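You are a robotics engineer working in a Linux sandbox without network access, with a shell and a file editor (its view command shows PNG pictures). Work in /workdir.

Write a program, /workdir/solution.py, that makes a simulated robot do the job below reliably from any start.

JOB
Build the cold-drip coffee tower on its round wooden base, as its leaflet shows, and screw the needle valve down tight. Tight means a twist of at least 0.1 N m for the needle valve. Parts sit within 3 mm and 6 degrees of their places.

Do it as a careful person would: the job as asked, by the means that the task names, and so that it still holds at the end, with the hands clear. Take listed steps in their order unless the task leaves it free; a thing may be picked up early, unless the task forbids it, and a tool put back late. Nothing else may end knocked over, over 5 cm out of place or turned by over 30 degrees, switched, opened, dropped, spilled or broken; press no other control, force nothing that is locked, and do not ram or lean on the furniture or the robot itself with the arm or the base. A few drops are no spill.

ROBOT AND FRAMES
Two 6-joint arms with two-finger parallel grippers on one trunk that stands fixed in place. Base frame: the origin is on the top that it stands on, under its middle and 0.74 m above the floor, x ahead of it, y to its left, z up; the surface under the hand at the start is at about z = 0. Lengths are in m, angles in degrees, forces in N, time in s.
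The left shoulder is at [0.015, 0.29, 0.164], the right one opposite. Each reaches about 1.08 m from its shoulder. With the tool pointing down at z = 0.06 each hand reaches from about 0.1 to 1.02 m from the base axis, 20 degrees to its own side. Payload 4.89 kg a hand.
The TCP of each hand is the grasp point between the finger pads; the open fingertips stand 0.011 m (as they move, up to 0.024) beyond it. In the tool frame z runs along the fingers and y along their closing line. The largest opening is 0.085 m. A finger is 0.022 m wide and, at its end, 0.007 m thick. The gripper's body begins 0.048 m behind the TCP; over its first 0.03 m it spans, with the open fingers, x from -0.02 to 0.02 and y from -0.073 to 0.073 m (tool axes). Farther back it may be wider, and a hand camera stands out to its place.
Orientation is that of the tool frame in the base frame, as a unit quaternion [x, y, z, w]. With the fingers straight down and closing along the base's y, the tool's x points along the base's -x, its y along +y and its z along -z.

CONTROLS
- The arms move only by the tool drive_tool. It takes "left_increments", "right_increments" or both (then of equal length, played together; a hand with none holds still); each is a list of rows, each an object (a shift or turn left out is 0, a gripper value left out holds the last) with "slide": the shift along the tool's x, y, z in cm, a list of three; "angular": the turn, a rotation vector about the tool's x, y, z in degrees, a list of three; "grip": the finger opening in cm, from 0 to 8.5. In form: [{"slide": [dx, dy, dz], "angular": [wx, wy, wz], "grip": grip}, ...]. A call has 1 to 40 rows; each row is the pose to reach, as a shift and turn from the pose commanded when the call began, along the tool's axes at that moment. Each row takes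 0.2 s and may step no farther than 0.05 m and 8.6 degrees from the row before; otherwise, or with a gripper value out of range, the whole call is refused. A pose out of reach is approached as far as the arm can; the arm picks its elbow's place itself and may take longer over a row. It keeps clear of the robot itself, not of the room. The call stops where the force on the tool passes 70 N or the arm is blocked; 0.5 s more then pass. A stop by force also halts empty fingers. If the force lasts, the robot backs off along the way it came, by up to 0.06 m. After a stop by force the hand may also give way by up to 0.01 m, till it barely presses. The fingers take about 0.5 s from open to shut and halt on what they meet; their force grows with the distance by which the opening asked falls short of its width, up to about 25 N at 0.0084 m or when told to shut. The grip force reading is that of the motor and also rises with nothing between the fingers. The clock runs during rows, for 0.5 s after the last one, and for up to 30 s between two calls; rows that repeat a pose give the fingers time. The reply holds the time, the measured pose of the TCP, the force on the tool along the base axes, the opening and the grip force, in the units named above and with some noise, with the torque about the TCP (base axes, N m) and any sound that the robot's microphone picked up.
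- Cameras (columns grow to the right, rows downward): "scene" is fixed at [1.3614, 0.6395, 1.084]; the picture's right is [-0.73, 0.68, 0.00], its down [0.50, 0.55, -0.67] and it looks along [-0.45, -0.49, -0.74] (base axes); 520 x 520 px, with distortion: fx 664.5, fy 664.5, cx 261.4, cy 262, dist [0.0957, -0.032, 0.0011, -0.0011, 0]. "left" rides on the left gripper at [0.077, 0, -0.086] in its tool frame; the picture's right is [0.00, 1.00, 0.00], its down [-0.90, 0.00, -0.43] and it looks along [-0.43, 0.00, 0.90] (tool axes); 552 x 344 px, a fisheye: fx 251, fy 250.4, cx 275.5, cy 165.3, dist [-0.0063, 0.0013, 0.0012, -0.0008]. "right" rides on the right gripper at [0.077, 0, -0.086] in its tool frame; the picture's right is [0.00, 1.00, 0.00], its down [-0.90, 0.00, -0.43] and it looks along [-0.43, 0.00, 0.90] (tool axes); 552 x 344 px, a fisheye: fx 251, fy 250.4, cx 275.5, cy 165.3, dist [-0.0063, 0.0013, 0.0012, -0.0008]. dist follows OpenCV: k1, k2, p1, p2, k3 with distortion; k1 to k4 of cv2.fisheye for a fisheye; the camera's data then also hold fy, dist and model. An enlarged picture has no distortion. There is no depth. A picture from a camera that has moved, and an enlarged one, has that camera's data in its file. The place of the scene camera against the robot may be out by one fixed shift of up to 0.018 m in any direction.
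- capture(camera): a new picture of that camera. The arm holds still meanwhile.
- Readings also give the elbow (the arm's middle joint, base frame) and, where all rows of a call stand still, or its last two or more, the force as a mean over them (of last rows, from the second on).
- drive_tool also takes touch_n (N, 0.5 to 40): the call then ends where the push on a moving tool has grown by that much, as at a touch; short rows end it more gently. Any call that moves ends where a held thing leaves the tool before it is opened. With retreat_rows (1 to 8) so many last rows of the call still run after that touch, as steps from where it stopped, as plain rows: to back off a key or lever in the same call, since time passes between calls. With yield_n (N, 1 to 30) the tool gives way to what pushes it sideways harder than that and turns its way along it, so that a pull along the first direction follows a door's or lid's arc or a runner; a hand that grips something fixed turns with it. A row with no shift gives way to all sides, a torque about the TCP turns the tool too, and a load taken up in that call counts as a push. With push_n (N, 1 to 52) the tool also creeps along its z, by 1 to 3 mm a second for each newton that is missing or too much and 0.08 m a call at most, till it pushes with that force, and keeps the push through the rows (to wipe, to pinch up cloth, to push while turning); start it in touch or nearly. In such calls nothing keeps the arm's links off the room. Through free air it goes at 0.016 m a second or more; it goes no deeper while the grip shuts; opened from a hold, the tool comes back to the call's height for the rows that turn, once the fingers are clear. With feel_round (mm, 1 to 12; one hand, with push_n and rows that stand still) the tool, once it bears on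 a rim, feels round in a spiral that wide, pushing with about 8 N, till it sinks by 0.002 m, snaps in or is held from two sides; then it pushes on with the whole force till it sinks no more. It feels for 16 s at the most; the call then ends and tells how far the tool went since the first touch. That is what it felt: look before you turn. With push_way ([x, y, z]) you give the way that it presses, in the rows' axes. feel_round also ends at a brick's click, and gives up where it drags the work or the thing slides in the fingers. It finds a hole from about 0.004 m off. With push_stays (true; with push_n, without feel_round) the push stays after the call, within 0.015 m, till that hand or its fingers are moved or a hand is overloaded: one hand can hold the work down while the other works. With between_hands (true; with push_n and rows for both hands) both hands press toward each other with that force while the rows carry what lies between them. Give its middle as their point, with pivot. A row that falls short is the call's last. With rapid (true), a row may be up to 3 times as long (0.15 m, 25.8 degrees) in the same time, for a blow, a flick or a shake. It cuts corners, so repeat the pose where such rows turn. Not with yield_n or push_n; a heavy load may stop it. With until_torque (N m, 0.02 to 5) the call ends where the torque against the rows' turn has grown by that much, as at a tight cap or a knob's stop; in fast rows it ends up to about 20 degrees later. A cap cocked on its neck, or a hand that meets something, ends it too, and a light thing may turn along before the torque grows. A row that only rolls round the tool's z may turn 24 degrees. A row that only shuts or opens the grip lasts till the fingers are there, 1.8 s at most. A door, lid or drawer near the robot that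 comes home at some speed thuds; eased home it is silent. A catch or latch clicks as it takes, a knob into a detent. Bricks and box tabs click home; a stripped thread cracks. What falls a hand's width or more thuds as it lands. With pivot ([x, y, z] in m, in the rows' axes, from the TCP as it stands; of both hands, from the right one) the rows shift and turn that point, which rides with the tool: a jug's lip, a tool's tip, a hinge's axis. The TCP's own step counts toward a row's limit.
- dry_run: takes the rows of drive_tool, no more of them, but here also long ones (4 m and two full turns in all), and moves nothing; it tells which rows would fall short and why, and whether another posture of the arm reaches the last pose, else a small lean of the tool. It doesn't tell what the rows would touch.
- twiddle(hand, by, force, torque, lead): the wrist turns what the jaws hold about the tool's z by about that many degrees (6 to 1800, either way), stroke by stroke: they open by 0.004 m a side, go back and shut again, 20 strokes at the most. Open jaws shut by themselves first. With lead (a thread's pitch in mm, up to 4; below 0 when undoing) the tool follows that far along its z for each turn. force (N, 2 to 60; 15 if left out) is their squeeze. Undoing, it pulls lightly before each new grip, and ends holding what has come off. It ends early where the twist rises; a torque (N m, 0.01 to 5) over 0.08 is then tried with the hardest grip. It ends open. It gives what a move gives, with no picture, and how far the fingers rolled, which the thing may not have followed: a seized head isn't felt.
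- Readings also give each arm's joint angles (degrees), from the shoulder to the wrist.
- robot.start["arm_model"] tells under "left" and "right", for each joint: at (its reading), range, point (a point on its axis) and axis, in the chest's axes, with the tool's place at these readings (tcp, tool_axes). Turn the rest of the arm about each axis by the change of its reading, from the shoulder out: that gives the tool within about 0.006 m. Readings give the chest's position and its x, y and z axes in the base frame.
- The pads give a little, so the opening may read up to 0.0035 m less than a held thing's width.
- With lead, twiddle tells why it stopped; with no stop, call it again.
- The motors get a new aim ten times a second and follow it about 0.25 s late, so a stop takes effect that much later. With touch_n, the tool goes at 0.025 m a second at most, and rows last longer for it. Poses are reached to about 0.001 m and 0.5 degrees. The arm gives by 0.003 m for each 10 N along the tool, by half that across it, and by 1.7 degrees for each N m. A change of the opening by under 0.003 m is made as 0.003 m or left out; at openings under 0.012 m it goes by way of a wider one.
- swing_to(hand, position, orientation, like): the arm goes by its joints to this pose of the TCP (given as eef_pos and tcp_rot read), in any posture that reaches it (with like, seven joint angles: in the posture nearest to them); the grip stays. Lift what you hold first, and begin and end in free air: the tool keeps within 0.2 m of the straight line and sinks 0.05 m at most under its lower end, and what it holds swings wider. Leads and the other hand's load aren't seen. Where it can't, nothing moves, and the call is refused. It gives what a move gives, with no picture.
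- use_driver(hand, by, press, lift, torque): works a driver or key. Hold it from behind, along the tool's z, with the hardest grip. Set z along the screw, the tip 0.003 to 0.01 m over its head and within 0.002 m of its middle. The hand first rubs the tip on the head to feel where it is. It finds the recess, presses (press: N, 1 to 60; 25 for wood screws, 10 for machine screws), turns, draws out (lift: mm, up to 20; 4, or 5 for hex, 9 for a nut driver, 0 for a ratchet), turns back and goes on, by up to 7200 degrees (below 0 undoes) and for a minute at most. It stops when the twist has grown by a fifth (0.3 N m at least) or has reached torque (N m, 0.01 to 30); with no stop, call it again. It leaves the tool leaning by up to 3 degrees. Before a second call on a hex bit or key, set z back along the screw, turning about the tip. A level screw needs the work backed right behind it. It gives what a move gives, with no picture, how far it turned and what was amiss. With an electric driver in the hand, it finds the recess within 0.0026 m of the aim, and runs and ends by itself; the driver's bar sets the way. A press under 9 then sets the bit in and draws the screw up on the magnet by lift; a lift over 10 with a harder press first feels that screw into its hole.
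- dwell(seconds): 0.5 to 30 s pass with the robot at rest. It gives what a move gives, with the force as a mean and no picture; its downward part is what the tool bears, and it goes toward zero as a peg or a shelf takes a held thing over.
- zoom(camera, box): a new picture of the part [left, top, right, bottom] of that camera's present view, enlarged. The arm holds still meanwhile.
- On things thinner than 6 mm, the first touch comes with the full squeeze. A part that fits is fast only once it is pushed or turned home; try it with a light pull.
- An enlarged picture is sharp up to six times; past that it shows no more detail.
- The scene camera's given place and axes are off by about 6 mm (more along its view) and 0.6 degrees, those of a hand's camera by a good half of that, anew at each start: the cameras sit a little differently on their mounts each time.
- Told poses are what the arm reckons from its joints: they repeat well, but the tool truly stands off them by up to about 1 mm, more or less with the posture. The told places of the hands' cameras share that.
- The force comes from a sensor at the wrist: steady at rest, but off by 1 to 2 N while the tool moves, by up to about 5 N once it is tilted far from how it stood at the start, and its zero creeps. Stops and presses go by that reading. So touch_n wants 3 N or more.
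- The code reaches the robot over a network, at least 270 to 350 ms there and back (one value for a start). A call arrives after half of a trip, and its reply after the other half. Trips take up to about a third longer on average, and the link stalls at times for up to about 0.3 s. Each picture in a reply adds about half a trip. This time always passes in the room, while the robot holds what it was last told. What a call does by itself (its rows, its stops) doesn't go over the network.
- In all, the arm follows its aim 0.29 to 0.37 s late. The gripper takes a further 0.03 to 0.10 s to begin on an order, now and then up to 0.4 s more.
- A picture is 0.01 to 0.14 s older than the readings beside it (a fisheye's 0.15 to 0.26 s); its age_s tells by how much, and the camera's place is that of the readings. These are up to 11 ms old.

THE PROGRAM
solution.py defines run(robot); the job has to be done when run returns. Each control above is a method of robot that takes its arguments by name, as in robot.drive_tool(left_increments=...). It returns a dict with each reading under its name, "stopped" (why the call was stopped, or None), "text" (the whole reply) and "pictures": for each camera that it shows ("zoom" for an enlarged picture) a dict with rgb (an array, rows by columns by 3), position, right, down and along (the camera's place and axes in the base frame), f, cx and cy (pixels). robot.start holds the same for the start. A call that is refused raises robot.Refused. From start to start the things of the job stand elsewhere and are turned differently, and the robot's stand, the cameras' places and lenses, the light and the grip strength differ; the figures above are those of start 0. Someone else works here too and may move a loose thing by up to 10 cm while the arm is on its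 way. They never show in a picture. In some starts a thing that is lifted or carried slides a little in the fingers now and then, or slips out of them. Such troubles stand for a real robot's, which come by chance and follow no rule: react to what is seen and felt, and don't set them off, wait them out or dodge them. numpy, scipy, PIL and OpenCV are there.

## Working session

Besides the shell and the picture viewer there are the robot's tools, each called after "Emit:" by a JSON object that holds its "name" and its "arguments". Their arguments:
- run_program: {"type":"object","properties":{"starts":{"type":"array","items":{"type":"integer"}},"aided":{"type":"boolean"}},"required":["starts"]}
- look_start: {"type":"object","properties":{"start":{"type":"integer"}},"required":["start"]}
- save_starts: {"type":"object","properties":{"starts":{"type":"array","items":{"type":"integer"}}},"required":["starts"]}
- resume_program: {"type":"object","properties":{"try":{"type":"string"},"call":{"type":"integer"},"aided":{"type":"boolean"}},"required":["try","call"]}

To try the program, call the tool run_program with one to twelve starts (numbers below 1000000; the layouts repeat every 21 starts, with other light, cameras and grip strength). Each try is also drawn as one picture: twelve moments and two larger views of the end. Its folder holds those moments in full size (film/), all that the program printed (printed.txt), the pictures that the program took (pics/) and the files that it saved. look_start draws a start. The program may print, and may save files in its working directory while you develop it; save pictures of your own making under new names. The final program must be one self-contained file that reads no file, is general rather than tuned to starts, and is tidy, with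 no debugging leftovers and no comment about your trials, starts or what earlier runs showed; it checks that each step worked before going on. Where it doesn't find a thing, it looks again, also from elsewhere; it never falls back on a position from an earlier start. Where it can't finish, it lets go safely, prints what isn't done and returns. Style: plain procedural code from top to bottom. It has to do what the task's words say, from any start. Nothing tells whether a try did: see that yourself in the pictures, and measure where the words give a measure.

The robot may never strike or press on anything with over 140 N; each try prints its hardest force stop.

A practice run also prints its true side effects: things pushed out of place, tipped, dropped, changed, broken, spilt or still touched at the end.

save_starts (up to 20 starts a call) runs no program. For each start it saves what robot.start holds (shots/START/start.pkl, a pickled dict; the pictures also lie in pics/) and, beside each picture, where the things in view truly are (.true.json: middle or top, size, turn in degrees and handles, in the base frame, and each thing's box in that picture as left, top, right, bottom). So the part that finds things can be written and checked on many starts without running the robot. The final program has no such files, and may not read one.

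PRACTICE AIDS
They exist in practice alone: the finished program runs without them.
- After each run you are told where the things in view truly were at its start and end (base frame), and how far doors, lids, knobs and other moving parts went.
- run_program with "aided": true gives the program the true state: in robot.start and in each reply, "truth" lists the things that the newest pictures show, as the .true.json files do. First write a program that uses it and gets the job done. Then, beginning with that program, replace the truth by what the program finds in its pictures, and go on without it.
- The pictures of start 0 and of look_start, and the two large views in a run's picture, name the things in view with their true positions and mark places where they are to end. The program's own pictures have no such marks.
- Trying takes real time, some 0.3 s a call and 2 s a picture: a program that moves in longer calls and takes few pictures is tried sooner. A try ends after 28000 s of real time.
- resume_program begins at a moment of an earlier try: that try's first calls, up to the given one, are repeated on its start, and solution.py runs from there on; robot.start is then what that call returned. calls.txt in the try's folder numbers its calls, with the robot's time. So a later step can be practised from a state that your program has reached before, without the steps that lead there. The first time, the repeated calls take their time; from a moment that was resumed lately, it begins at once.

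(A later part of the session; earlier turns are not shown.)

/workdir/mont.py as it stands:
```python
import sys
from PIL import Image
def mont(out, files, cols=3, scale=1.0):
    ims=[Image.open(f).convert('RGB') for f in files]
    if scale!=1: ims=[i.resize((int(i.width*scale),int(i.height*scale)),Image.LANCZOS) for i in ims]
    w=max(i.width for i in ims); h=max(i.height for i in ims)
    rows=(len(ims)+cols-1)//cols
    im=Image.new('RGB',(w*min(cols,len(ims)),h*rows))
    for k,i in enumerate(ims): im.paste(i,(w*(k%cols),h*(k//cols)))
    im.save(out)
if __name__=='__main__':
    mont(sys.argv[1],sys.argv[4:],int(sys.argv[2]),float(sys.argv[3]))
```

Emit:
{"name": "run_program", "arguments": {"starts": [0,1,5,9,11,13,18,19], "aided": true}}

```text
start 0: the program ran to its end; ended at 74 s after 37 calls; force stops 0; side effects: none; picture: runs/009_start0/film.png
truly, at the start (base frame, m): tower base middle [0.797, -0.027, 0.01], turned 4.0 degrees; tower post middle [0.733, -0.193, 0.07], turned 90.0 degrees; tower post middle [0.687, -0.319, 0.07], turned 90.0 degrees; tower post middle [0.687, -0.277, 0.07], turned 90.0 degrees; tower post middle [0.687, -0.235, 0.07], turned 90.0 degrees; tower post middle [0.687, -0.193, 0.07], turned 90.0 degrees; tower post middle [0.687, -0.151, 0.07], turned 90.0 degrees; brass finial middle [0.795, -0.237, 0.013], turned 68.0 degrees; brass finial middle [0.805, -0.188, 0.013], turned -91.0 degrees; brass finial middle [0.663, 0.032, 0.013], turned -67.0 degrees; tower ring middle [0.946, 0.274, 0.01], turned 180.0 degrees; tower ring middle [0.752, 0.317, 0.01], turned -111.0 degrees; small carafe middle [0.774, 0.125, 0.036], turned 106.0 degrees; drip funnel middle [0.951, -0.019, 0.009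], turned -165.0 degrees; amber coffee chamber middle [0.912, 0.107, 0.033], turned -37.0 degrees; stemmed filter middle [0.926, -0.118, 0.027], turned 155.0 degrees
truly, at the end (base frame, m): tower base middle [0.797, -0.027, 0.01], turned 4.0 degrees; tower post middle [0.733, -0.193, 0.07], turned 90.0 degrees; tower post middle [0.687, -0.319, 0.07], turned 90.0 degrees; tower post middle [0.687, -0.277, 0.07], turned 90.0 degrees; tower post middle [0.687, -0.235, 0.07], turned 90.0 degrees; tower post middle [0.687, -0.193, 0.07], turned 90.0 degrees; tower post middle [0.687, -0.151, 0.07], turned 90.0 degrees; brass finial middle [0.795, -0.237, 0.013], turned 68.0 degrees; brass finial middle [0.805, -0.188, 0.013], turned -91.0 degrees; brass finial middle [0.663, 0.032, 0.013], turned -67.0 degrees; tower ring middle [0.946, 0.274, 0.01], turned 180.0 degrees; tower ring middle [0.752, 0.317, 0.01], turned -111.0 degrees; small carafe middle [0.774, 0.125, 0.036], turned 106.0 degrees; drip funnel middle [0.951, -0.019, 0.009], turned -165.0 degrees; amber coffee chamber middle [0.912, 0.107, 0.033], turned -37.0 degrees; stemmed filter middle [0.926, -0.118, 0.027], turned 155.0 degrees

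start 1: the program ran to its end; ended at 75 s after 37 calls; force stops 0; side effects: none; picture: runs/009_start1/film.png
truly, at the start (base frame, m): tower base middle [0.864, 0.204, 0.01], turned 102.0 degrees; tower post middle [0.791, 0.031, 0.07], turned 92.0 degrees; tower post middle [0.75, -0.096, 0.07], turned 92.0 degrees; tower post middle [0.749, -0.054, 0.07], turned 92.0 degrees; tower post middle [0.747, -0.012, 0.07], turned 92.0 degrees; tower post middle [0.745, 0.03, 0.07], turned 92.0 degrees; tower post middle [0.744, 0.072, 0.07], turned 92.0 degrees; brass finial middle [0.894, -0.127, 0.013], turned -111.0 degrees; brass finial middle [0.836, -0.028, 0.009], turned -88.0 degrees; brass finial middle [0.934, 0.064, 0.013], turned -129.0 degrees; tower ring middle [0.979, 0.467, 0.01], turned 16.0 degrees; tower ring middle [0.782, 0.545, 0.01], turned 97.0 degrees; small carafe middle [0.722, 0.373, 0.036], turned 101.0 degrees; drip funnel middle [0.934, 0.34, 0.009], turned 1.0 degrees; amber coffee chamber middle [0.83, 0.375, 0.033], turned 93.0 degrees; stemmed filter middle [0.861, 0.069, 0.027], turned -110.0 degrees
truly, at the end (base frame, m): tower base middle [0.864, 0.204, 0.01], turned 102.0 degrees; tower post middle [0.791, 0.031, 0.07], turned 92.0 degrees; tower post middle [0.75, -0.096, 0.07], turned 92.0 degrees; tower post middle [0.749, -0.054, 0.07], turned 92.0 degrees; tower post middle [0.747, -0.012, 0.07], turned 92.0 degrees; tower post middle [0.745, 0.03, 0.07], turned 92.0 degrees; tower post middle [0.744, 0.072, 0.07], turned 92.0 degrees; brass finial middle [0.894, -0.127, 0.013], turned -111.0 degrees; brass finial middle [0.836, -0.028, 0.009], turned -88.0 degrees; brass finial middle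 [0.934, 0.064, 0.013], turned -129.0 degrees; tower ring middle [0.979, 0.467, 0.01], turned 16.0 degrees; tower ring middle [0.782, 0.545, 0.01], turned 97.0 degrees; small carafe middle [0.722, 0.373, 0.036], turned 101.0 degrees; drip funnel middle [0.934, 0.34, 0.009], turned 1.0 degrees; amber coffee chamber middle [0.83, 0.375, 0.033], turned 93.0 degrees; stemmed filter middle [0.861, 0.069, 0.027], turned -110.0 degrees

start 5: the program ran to its end; ended at 75 s after 37 calls; force stops 0; side effects: none; picture: runs/009_start5/film.png
truly, at the start (base frame, m): tower base middle [0.827, -0.011, 0.01], turned 88.0 degrees; tower post middle [0.733, -0.193, 0.07], turned 90.0 degrees; tower post middle [0.687, -0.319, 0.07], turned 90.0 degrees; tower post middle [0.687, -0.277, 0.07], turned 90.0 degrees; tower post middle [0.687, -0.235, 0.07], turned 90.0 degrees; tower post middle [0.687, -0.193, 0.07], turned 90.0 degrees; tower post middle [0.687, -0.151, 0.07], turned 90.0 degrees; brass finial middle [0.911, -0.318, 0.013], turned 27.0 degrees; brass finial middle [0.847, -0.307, 0.013], turned 56.0 degrees; brass finial middle [0.95, -0.344, 0.013], turned -51.0 degrees; tower ring middle [0.901, 0.35, 0.01], turned -83.0 degrees; tower ring middle [0.718, 0.3, 0.01], turned 95.0 degrees; small carafe middle [0.724, 0.138, 0.036], turned -77.0 degrees; drip funnel middle [0.851, 0.219, 0.009], turned -139.0 degrees; amber coffee chamber middle [0.837, 0.119, 0.033], turned 87.0 degrees; stemmed filter middle [0.94, -0.119, 0.027], turned -88.0 degrees
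truly, at the end (base frame, m): tower base middle [0.827, -0.011, 0.01], turned 88.0 degrees; tower post middle [0.733, -0.193, 0.07], turned 90.0 degrees; tower post middle [0.687, -0.319, 0.07], turned 90.0 degrees; tower post middle [0.687, -0.277, 0.07], turned 90.0 degrees; tower post middle [0.687, -0.235, 0.07], turned 90.0 degrees; tower post middle [0.687, -0.193, 0.07], turned 90.0 degrees; tower post middle [0.687, -0.151, 0.07], turned 90.0 degrees; brass finial middle [0.911, -0.318, 0.013], turned 27.0 degrees; brass finial middle [0.847, -0.307, 0.013], turned 56.0 degrees; brass finial middle [0.95, -0.344, 0.013], turned -51.0 degrees; tower ring middle [0.901, 0.35, 0.01], turned -83.0 degrees; tower ring middle [0.718, 0.3, 0.01], turned 95.0 degrees; small carafe middle [0.724, 0.138, 0.036], turned -77.0 degrees; drip funnel middle [0.851, 0.219, 0.009], turned -139.0 degrees; amber coffee chamber middle [0.837, 0.119, 0.033], turned 87.0 degrees; stemmed filter middle [0.94, -0.119, 0.027], turned -88.0 degrees

start 9: the program ran to its end; ended at 74 s after 37 calls; force stops 0; side effects: none; picture: runs/009_start9/film.png
truly, at the start (base frame, m): tower base middle [0.76, 0.188, 0.01], turned 5.0 degrees; tower post middle [0.776, -0.013, 0.07], turned 80.0 degrees; tower post middle [0.71, -0.13, 0.07], turned 80.0 degrees; tower post middle [0.717, -0.088, 0.07], turned 80.0 degrees; tower post middle [0.724, -0.047, 0.07], turned 80.0 degrees; tower post middle [0.731, -0.005, 0.07], turned 80.0 degrees; tower post middle [0.738, 0.036, 0.07], turned 80.0 degrees; brass finial middle [0.846, -0.026, 0.013], turned 52.0 degrees; brass finial middle [0.84, -0.105, 0.013], turned -131.0 degrees; brass finial middle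 [0.726, -0.207, 0.013], turned 73.0 degrees; tower ring middle [0.901, 0.556, 0.01], turned 177.0 degrees; tower ring middle [0.73, 0.475, 0.01], turned 90.0 degrees; small carafe middle [0.736, 0.323, 0.036], turned 99.0 degrees; drip funnel middle [0.92, 0.285, 0.009], turned 10.0 degrees; amber coffee chamber middle [0.889, 0.404, 0.033], turned -39.0 degrees; stemmed filter middle [0.881, 0.188, 0.027], turned 92.0 degrees
truly, at the end (base frame, m): tower base middle [0.76, 0.188, 0.01], turned 5.0 degrees; tower post middle [0.776, -0.013, 0.07], turned 80.0 degrees; tower post middle [0.71, -0.13, 0.07], turned 80.0 degrees; tower post middle [0.717, -0.088, 0.07], turned 80.0 degrees; tower post middle [0.724, -0.047, 0.07], turned 80.0 degrees; tower post middle [0.731, -0.005, 0.07], turned 80.0 degrees; tower post middle [0.738, 0.036, 0.07], turned 80.0 degrees; brass finial middle [0.846, -0.026, 0.013], turned 52.0 degrees; brass finial middle [0.84, -0.105, 0.013], turned -131.0 degrees; brass finial middle [0.726, -0.207, 0.013], turned 73.0 degrees; tower ring middle [0.901, 0.556, 0.01], turned 177.0 degrees; tower ring middle [0.73, 0.475, 0.01], turned 90.0 degrees; small carafe middle [0.736, 0.323, 0.036], turned 99.0 degrees; drip funnel middle [0.92, 0.285, 0.009], turned 10.0 degrees; amber coffee chamber middle [0.889, 0.404, 0.033], turned -39.0 degrees; stemmed filter middle [0.881, 0.188, 0.027], turned 92.0 degrees

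start 11: the program ran to its end; ended at 78 s after 37 calls; force stops 0; side effects: none; picture: runs/009_start11/film.png
truly, at the start (base frame, m): tower base middle [0.961, 0.013, 0.01], turned -174.0 degrees; tower post middle [0.734, -0.187, 0.07], turned 89.0 degrees; tower post middle [0.685, -0.312, 0.07], turned 89.0 degrees; tower post middle [0.686, -0.27, 0.07], turned 89.0 degrees; tower post middle [0.687, -0.228, 0.07], turned 89.0 degrees; tower post middle [0.688, -0.186, 0.07], turned 89.0 degrees; tower post middle [0.689, -0.144, 0.07], turned 89.0 degrees; brass finial middle [0.978, -0.189, 0.013], turned 40.0 degrees; brass finial middle [0.795, -0.032, 0.013], turned 98.0 degrees; brass finial middle [0.779, 0.001, 0.013], turned 110.0 degrees; tower ring middle [0.905, 0.393, 0.01], turned -174.0 degrees; tower ring middle [0.736, 0.341, 0.01], turned -174.0 degrees; small carafe middle [0.729, 0.164, 0.036], turned 37.0 degrees; drip funnel middle [0.94, 0.137, 0.009], turned 174.0 degrees; amber coffee chamber middle [0.823, 0.067, 0.033], turned -6.0 degrees; stemmed filter middle [0.924, -0.137, 0.027], turned 101.0 degrees
truly, at the end (base frame, m): tower base middle [0.961, 0.013, 0.01], turned -174.0 degrees; tower post middle [0.734, -0.187, 0.07], turned 89.0 degrees; tower post middle [0.685, -0.312, 0.07], turned 89.0 degrees; tower post middle [0.686, -0.27, 0.07], turned 89.0 degrees; tower post middle [0.687, -0.228, 0.07], turned 89.0 degrees; tower post middle [0.688, -0.186, 0.07], turned 89.0 degrees; tower post middle [0.689, -0.144, 0.07], turned 89.0 degrees; brass finial middle [0.978, -0.189, 0.013], turned 40.0 degrees; brass finial middle [0.795, -0.032, 0.013], turned 98.0 degrees; brass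 finial middle [0.779, 0.001, 0.013], turned 110.0 degrees; tower ring middle [0.905, 0.393, 0.01], turned -174.0 degrees; tower ring middle [0.736, 0.341, 0.01], turned -174.0 degrees; small carafe middle [0.729, 0.164, 0.036], turned 37.0 degrees; drip funnel middle [0.94, 0.137, 0.009], turned 174.0 degrees; amber coffee chamber middle [0.823, 0.067, 0.033], turned -6.0 degrees; stemmed filter middle [0.924, -0.137, 0.027], turned 101.0 degrees

start 13: the program ran to its end; ended at 77 s after 37 calls; force stops 0; side effects: none; picture: runs/009_start13/film.png
truly, at the start (base frame, m): tower base middle [0.814, 0.042, 0.01], turned 86.0 degrees; tower post middle [0.751, -0.135, 0.07], turned 91.0 degrees; tower post middle [0.708, -0.262, 0.07], turned 91.0 degrees; tower post middle [0.707, -0.22, 0.07], turned 91.0 degrees; tower post middle [0.706, -0.178, 0.07], turned 91.0 degrees; tower post middle [0.705, -0.136, 0.07], turned 91.0 degrees; tower post middle [0.704, -0.094, 0.07], turned 91.0 degrees; brass finial middle [0.932, -0.213, 0.013], turned 0.0 degrees; brass finial middle [0.992, -0.153, 0.013], turned 20.0 degrees; brass finial middle [0.943, -0.046, 0.013], turned 17.0 degrees; tower ring middle [0.905, 0.361, 0.01], turned 74.0 degrees; tower ring middle [0.717, 0.328, 0.01], turned 93.0 degrees; small carafe middle [0.875, -0.118, 0.036], turned 84.0 degrees; drip funnel middle [0.817, 0.194, 0.009], turned 23.0 degrees; amber coffee chamber middle [0.663, 0.12, 0.033], turned 123.0 degrees; stemmed filter middle [0.984, -0.302, 0.027], turned -121.0 degrees
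truly, at the end (base frame, m): tower base middle [0.814, 0.042, 0.01], turned 86.0 degrees; tower post middle [0.751, -0.135, 0.07], turned 91.0 degrees; tower post middle [0.708, -0.262, 0.07], turned 91.0 degrees; tower post middle [0.707, -0.22, 0.07], turned 91.0 degrees; tower post middle [0.706, -0.178, 0.07], turned 91.0 degrees; tower post middle [0.705, -0.136, 0.07], turned 91.0 degrees; tower post middle [0.704, -0.094, 0.07], turned 91.0 degrees; brass finial middle [0.932, -0.213, 0.013], turned 0.0 degrees; brass finial middle [0.992, -0.153, 0.013], turned 20.0 degrees; brass finial middle [0.943, -0.046, 0.013], turned 17.0 degrees; tower ring middle [0.905, 0.361, 0.01], turned 74.0 degrees; tower ring middle [0.717, 0.328, 0.01], turned 93.0 degrees; small carafe middle [0.875, -0.118, 0.036], turned 84.0 degrees; drip funnel middle [0.817, 0.194, 0.009], turned 23.0 degrees; amber coffee chamber middle [0.663, 0.12, 0.033], turned 123.0 degrees; stemmed filter middle [0.984, -0.302, 0.027], turned -121.0 degrees

start 18: the program ran to its end; ended at 77 s after 37 calls; force stops 0; side effects: none; picture: runs/009_start18/film.png
truly, at the start (base frame, m): tower base middle [0.87, 0.14, 0.01], turned 90.0 degrees; tower post middle [0.785, -0.041, 0.07], turned 87.0 degrees; tower post middle [0.733, -0.164, 0.07], turned 87.0 degrees; tower post middle [0.735, -0.122, 0.07], turned 87.0 degrees; tower post middle [0.737, -0.08, 0.07], turned 87.0 degrees; tower post middle [0.739, -0.038, 0.07], turned 87.0 degrees; tower post middle [0.741, 0.004, 0.07], turned 87.0 degrees; brass finial middle [0.839, -0.027, 0.013], turned 10.0 degrees; brass finial middle [0.859, -0.157, 0.013], turned -133.0 degrees; brass finial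 middle [0.771, 0.075, 0.013], turned -118.0 degrees; tower ring middle [1.005, 0.467, 0.01], turned -72.0 degrees; tower ring middle [0.804, 0.534, 0.01], turned 6.0 degrees; small carafe middle [0.771, 0.314, 0.036], turned 132.0 degrees; drip funnel middle [1.048, 0.125, 0.009], turned 3.0 degrees; amber coffee chamber middle [0.951, 0.286, 0.033], turned -37.0 degrees; stemmed filter middle [0.911, -0.043, 0.027], turned 86.0 degrees
truly, at the end (base frame, m): tower base middle [0.87, 0.14, 0.01], turned 90.0 degrees; tower post middle [0.785, -0.041, 0.07], turned 87.0 degrees; tower post middle [0.733, -0.164, 0.07], turned 87.0 degrees; tower post middle [0.735, -0.122, 0.07], turned 87.0 degrees; tower post middle [0.737, -0.08, 0.07], turned 87.0 degrees; tower post middle [0.739, -0.038, 0.07], turned 87.0 degrees; tower post middle [0.741, 0.004, 0.07], turned 87.0 degrees; brass finial middle [0.839, -0.027, 0.013], turned 10.0 degrees; brass finial middle [0.859, -0.157, 0.013], turned -133.0 degrees; brass finial middle [0.771, 0.075, 0.013], turned -118.0 degrees; tower ring middle [1.005, 0.467, 0.01], turned -72.0 degrees; tower ring middle [0.804, 0.534, 0.01], turned 6.0 degrees; small carafe middle [0.771, 0.314, 0.036], turned 132.0 degrees; drip funnel middle [1.048, 0.125, 0.009], turned 3.0 degrees; amber coffee chamber middle [0.951, 0.286, 0.033], turned -37.0 degrees; stemmed filter middle [0.911, -0.043, 0.027], turned 86.0 degrees

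start 19: the program ran to its end; ended at 76 s after 37 calls; force stops 0; side effects: none; picture: runs/009_start19/film.png
truly, at the start (base frame, m): tower base middle [0.866, 0.125, 0.01], turned 87.0 degrees; tower post middle [0.783, -0.043, 0.07], turned 90.0 degrees; tower post middle [0.737, -0.169, 0.07], turned 90.0 degrees; tower post middle [0.737, -0.127, 0.07], turned 90.0 degrees; tower post middle [0.737, -0.085, 0.07], turned 90.0 degrees; tower post middle [0.737, -0.043, 0.07], turned 90.0 degrees; tower post middle [0.737, -0.001, 0.07], turned 90.0 degrees; brass finial middle [0.751, 0.049, 0.013], turned -160.0 degrees; brass finial middle [0.792, -0.244, 0.009], turned -155.0 degrees; brass finial middle [0.886, -0.232, 0.013], turned -120.0 degrees; tower ring middle [0.961, 0.457, 0.01], turned -178.0 degrees; tower ring middle [0.793, 0.45, 0.01], turned 171.0 degrees; small carafe middle [0.756, 0.309, 0.036], turned 93.0 degrees; drip funnel middle [1.002, 0.143, 0.009], turned 86.0 degrees; amber coffee chamber middle [0.979, 0.288, 0.033], turned 151.0 degrees; stemmed filter middle [0.984, 0.066, 0.027], turned 35.0 degrees
truly, at the end (base frame, m): tower base middle [0.866, 0.125, 0.01], turned 87.0 degrees; tower post middle [0.783, -0.043, 0.07], turned 90.0 degrees; tower post middle [0.737, -0.169, 0.07], turned 90.0 degrees; tower post middle [0.737, -0.127, 0.07], turned 90.0 degrees; tower post middle [0.737, -0.085, 0.07], turned 90.0 degrees; tower post middle [0.737, -0.043, 0.07], turned 90.0 degrees; tower post middle [0.737, -0.001, 0.07], turned 90.0 degrees; brass finial middle [0.751, 0.049, 0.013], turned -160.0 degrees; brass finial middle [0.792, -0.244, 0.009], turned -155.0 degrees; brass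 finial middle [0.886, -0.232, 0.013], turned -120.0 degrees; tower ring middle [0.961, 0.457, 0.01], turned -178.0 degrees; tower ring middle [0.793, 0.45, 0.01], turned 171.0 degrees; small carafe middle [0.756, 0.309, 0.036], turned 93.0 degrees; drip funnel middle [1.002, 0.143, 0.009], turned 86.0 degrees; amber coffee chamber middle [0.979, 0.288, 0.033], turned 151.0 degrees; stemmed filter middle [0.984, 0.066, 0.027], turned 35.0 degrees
```

```bash
cd /workdir; ls runs; d=$(ls -d runs/*_start5 | tail -1); python3 mont.py tmp/a.png 7 0.55 $(ls $d/pics/*.png | tail -n +4)
```

```text
002_start1
003_start1
004_start0
005_start6
006_start2
007_start0
008_start0
009_start0
009_start1
009_start11
009_start13
009_start18
009_start19
009_start5
009_start9
```

View /workdir/tmp/a.png

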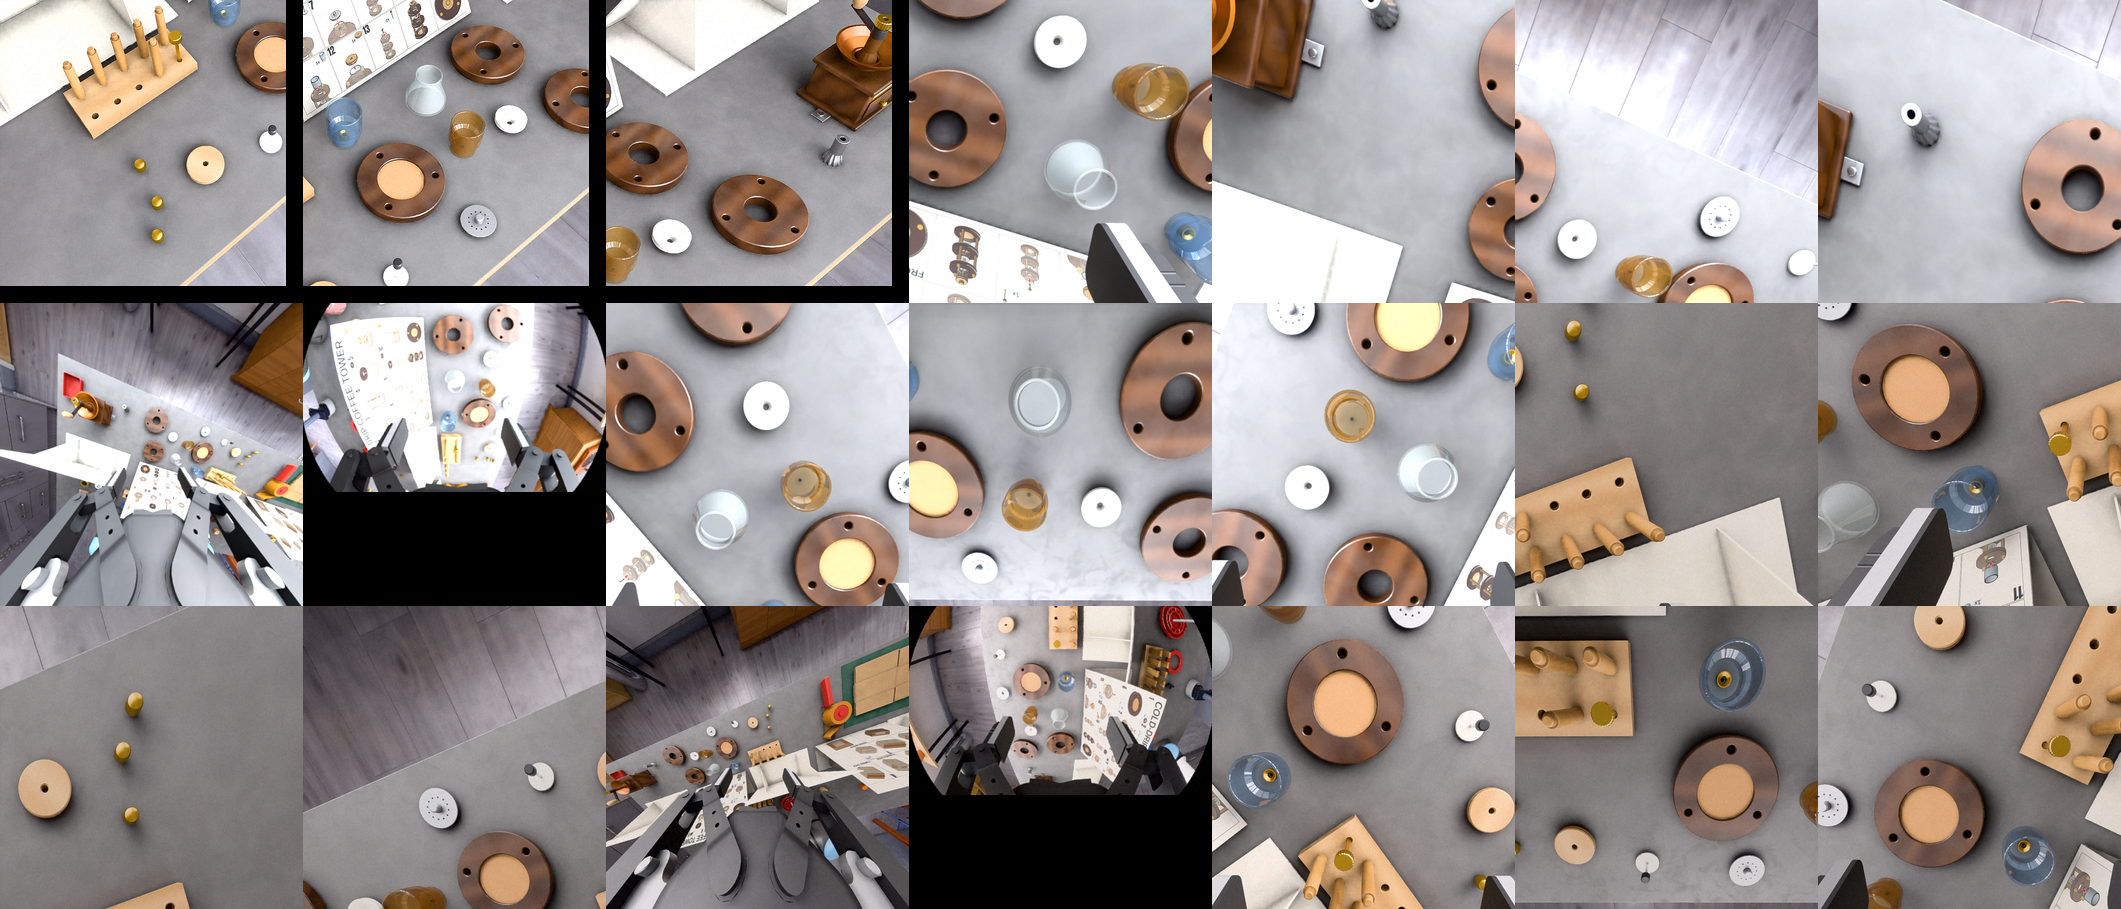

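```bash
cd /workdir && ls && wc -l src/*.py devjob.py dev.py && cat src/a_head.py src/b_arm.py src/c_parts.py
```

```text
__pycache__
dev.py
devjob.py
kin.py
mont.py
pics
py
runs
shots
solution.py
src
start0
tmp
   16 src/a_head.py
   84 src/b_arm.py
   14 src/c_parts.py
  134 src/d_room.py
   78 src/e_move.py
   56 devjob.py
   90 dev.py
  472 total
import cv2
import numpy as np
from scipy import ndimage
from scipy.optimize import least_squares
from scipy.sparse.csgraph import dijkstra
from scipy.spatial.transform import Rotation

MM = 0.001
UP = np.array([0.0, 0.0, 1.0])
SIDE = {"left": 1.0, "right": -1.0}
OTHER = {"left": "right", "right": "left"}


class Trouble(Exception):
    """A step cannot be finished."""


# ---------------------------------------------------------------- the arms

JOINT_LIMITS = np.array([[-100, 100], [-60, 105], [14, 155], [-60, 265], [15, 165], [-172, 172]], float)
CAMERA_IN_TOOL = np.array([0.077, 0.0, -0.086])


def tool_axes(heading, lean):
    """Tool orientations with a level closing line: the camera stands opposite to the heading,
    and the fingers lean toward the heading (degrees)."""
    heading, lean = np.broadcast_arrays(heading, lean)
    angles = np.stack([heading, 180.0 - lean], -1)
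    return Rotation.from_euler("ZY", angles, degrees=True).as_matrix()


def joints_for(hand, p, axes):
    """Joint angles (degrees) for TCP poses, elbow up; NaN where a pose is out of reach."""
    p, axes = np.atleast_2d(p), np.reshape(axes, (-1, 3, 3))
    s, x, z = SIDE[hand], axes[:, :, 0], axes[:, :, 2]
    d = p - 0.242 * z - [0.06, 0.42 * s, 0.164]
    turn = np.arctan2(d[:, 1], d[:, 0]) + s * np.arcsin(np.minimum(0.134 / np.hypot(d[:, 0], d[:, 1]), 1))
    out = np.c_[np.cos(turn), np.sin(turn), 0 * turn]
    pitch = np.arctan2(-(z * out).sum(1), -z[:, 2])
    link = np.cos(pitch)[:, None] * out - np.sin(pitch)[:, None] * UP
    r, h = ((d - 0.1 * link) * out).sum(1), (d - 0.1 * link)[:, 2]
    bend = np.arccos(np.clip((r * r + h * h - 0.425**2 - 0.392**2) / (2 * 0.425 * 0.392), -1, 1))
    lift = np.arctan2(r, h) - np.arctan2(0.392 * np.sin(bend), 0.425 + 0.392 * np.cos(bend))
    swing = np.pi / 2 + np.arcsin(np.clip(s * (z * np.cross(UP, out)).sum(1), -1, 1))
    roll = -s * np.arctan2((np.cross(-link, x) * z).sum(1), (-link * x).sum(1))
    q = np.degrees(np.c_[-s * turn, lift, bend, lift + bend - pitch, swing, roll])
    q[:, 3] = (q[:, 3] + 76) % 360 - 76
    q[((q < JOINT_LIMITS[:, 0]) | (q > JOINT_LIMITS[:, 1])).any(1)] = np.nan
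    return q


def arm_at(hand, q):
    """TCP places, tool axes, and the balls (middles, radii) that wrap the arm's links."""
    s, a = SIDE[hand], np.radians(np.atleast_2d(q))[:, :, None]
    out = np.cos(a[:, 0]) * [1, 0, 0] - s * np.sin(a[:, 0]) * [0, 1, 0]
    inward = -s * np.cross(UP, out)
    foot = np.array([0.06, 0.42 * s, 0.164]) + 0.007 * inward
    elbow = foot + 0.425 * (np.sin(a[:, 1]) * out + np.cos(a[:, 1]) * UP)
    wrist = elbow + 0.392 * (np.sin(a[:, 1] + a[:, 2]) * out + np.cos(a[:, 1] + a[:, 2]) * UP)
    pitch = a[:, 1] + a[:, 2] - a[:, 3]
    link = np.cos(pitch) * out - np.sin(pitch) * UP
    z = -np.sin(a[:, 4]) * (np.sin(pitch) * out + np.cos(pitch) * UP) + np.cos(a[:, 4]) * inward
    x = -np.cos(a[:, 5]) * link + s * np.sin(a[:, 5]) * np.cross(z, link)
    second = wrist + 0.127 * inward
    third = second + 0.1 * link
    tubes = [(0.6 * elbow + 0.4 * foot + 0.131 * inward, elbow + 0.131 * inward, 0.05, 10),
             (elbow + 0.14 * inward, elbow + 0.01 * inward, 0.058, 6),
             (elbow, wrist, 0.04, 28),
             (wrist - 0.02 * inward, second, 0.042, 8),
             (second - 0.02 * link, third, 0.042, 6),
             (third - 0.02 * z, third + 0.12 * z, 0.042, 8)]
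    middles = [u[:, None] + (v - u)[:, None] * np.linspace(0, 1, n)[:, None] for u, v, _, n in tubes]
    radii = np.concatenate([np.full(n, r) for _, _, r, n in tubes])
    return third + 0.242 * z, np.stack([x, np.cross(z, x), z], -1), np.concatenate(middles, 1), radii


def fingertip(opening):
    """How far the fingertips stand beyond the TCP."""
    return np.sqrt(0.0575**2 - (opening / 2 - 0.0057)**2) - 0.033


def gripper_balls(opening):
    """Balls (x, y, z, radius in the tool frame) that wrap the fingers, the gripper's body and the camera."""
    y, tip = opening / 2, fingertip(opening)
    swing = np.arctan2(0.037, 0.044) - np.arcsin((y - 0.0057) / 0.0575)
    knuckle = np.array([0.0306 + 0.0317 * np.cos(swing - 0.119), -0.0835 + 0.0317 * np.sin(swing - 0.119)])
    side = [(x, y + 0.004, tip - d, 0.004) for x in (-0.007, 0, 0.007) for d in (0.004, 0.012, 0.02, 0.028, 0.036)]
    side += [(x, y + d, tip, 0) for x in (-0.011, 0.011) for d in (0, 0.007)]
    for x in (-1, 1):
        side += [(0.002 * x, y + 0.008, tip - 0.022, 0.006), (0.004 * x, y + 0.011, tip - 0.034, 0.008)]
        for t in (0, 0.5, 1):
            side.append((0.012 * x, (1 - t) * (y + 0.0075) + t * 0.0132, (1 - t) * (tip - 0.0445) - t * 0.0775, 0.008))
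        for t in (0, 0.33, 0.67, 1):
            side.append((0.004 * x, *((1 - t) * np.array([y + 0.0255, tip - 0.051]) + t * knuckle), 0.011))
    side += [(0, 0.016, -0.069, 0.021), (0, 0.035, -0.085, 0.018), (0.083, 0.009, -0.1, 0.024)]
    side = np.array(side)
    body = [(0, 0, -0.097, 0.037), (0, 0, -0.12, 0.039), (0.055, 0, -0.115, 0.02)]
    body += [(-0.05, 0, z, 0.02) for z in (-0.069, -0.085, -0.1)]
    return np.vstack([side, side * [1, -1, 1, 1], body])

SOLIDS = {
    "base": [(0, 70, 0, 20)],
    "ring": [(22, 68, 0, 20)],
    "post": [(0, 7.5, 0, 114)],
    "carafe": [(0, 36, 0, 30), (0, 30, 30, 50), (0, 23, 50, 72)],
    "funnel": [(0, 27, 0, 17)],
    "chamber": [(0, 27.5, 0, 66)],
    "filter": [(0, 18.5, 0, 5), (0, 6, 5, 54)],
    "sieve": [(0, 28, 0, 10), (0, 7, 10, 24)],
    "finial": [(0, 9, 0, 27)],
    "vessel": [(0, 29, 0, 80)],
    "lid": [(0, 30, 0, 18)],
    "needle": [(0, 3, 0, 80), (0, 12, 80, 92)],
}
```

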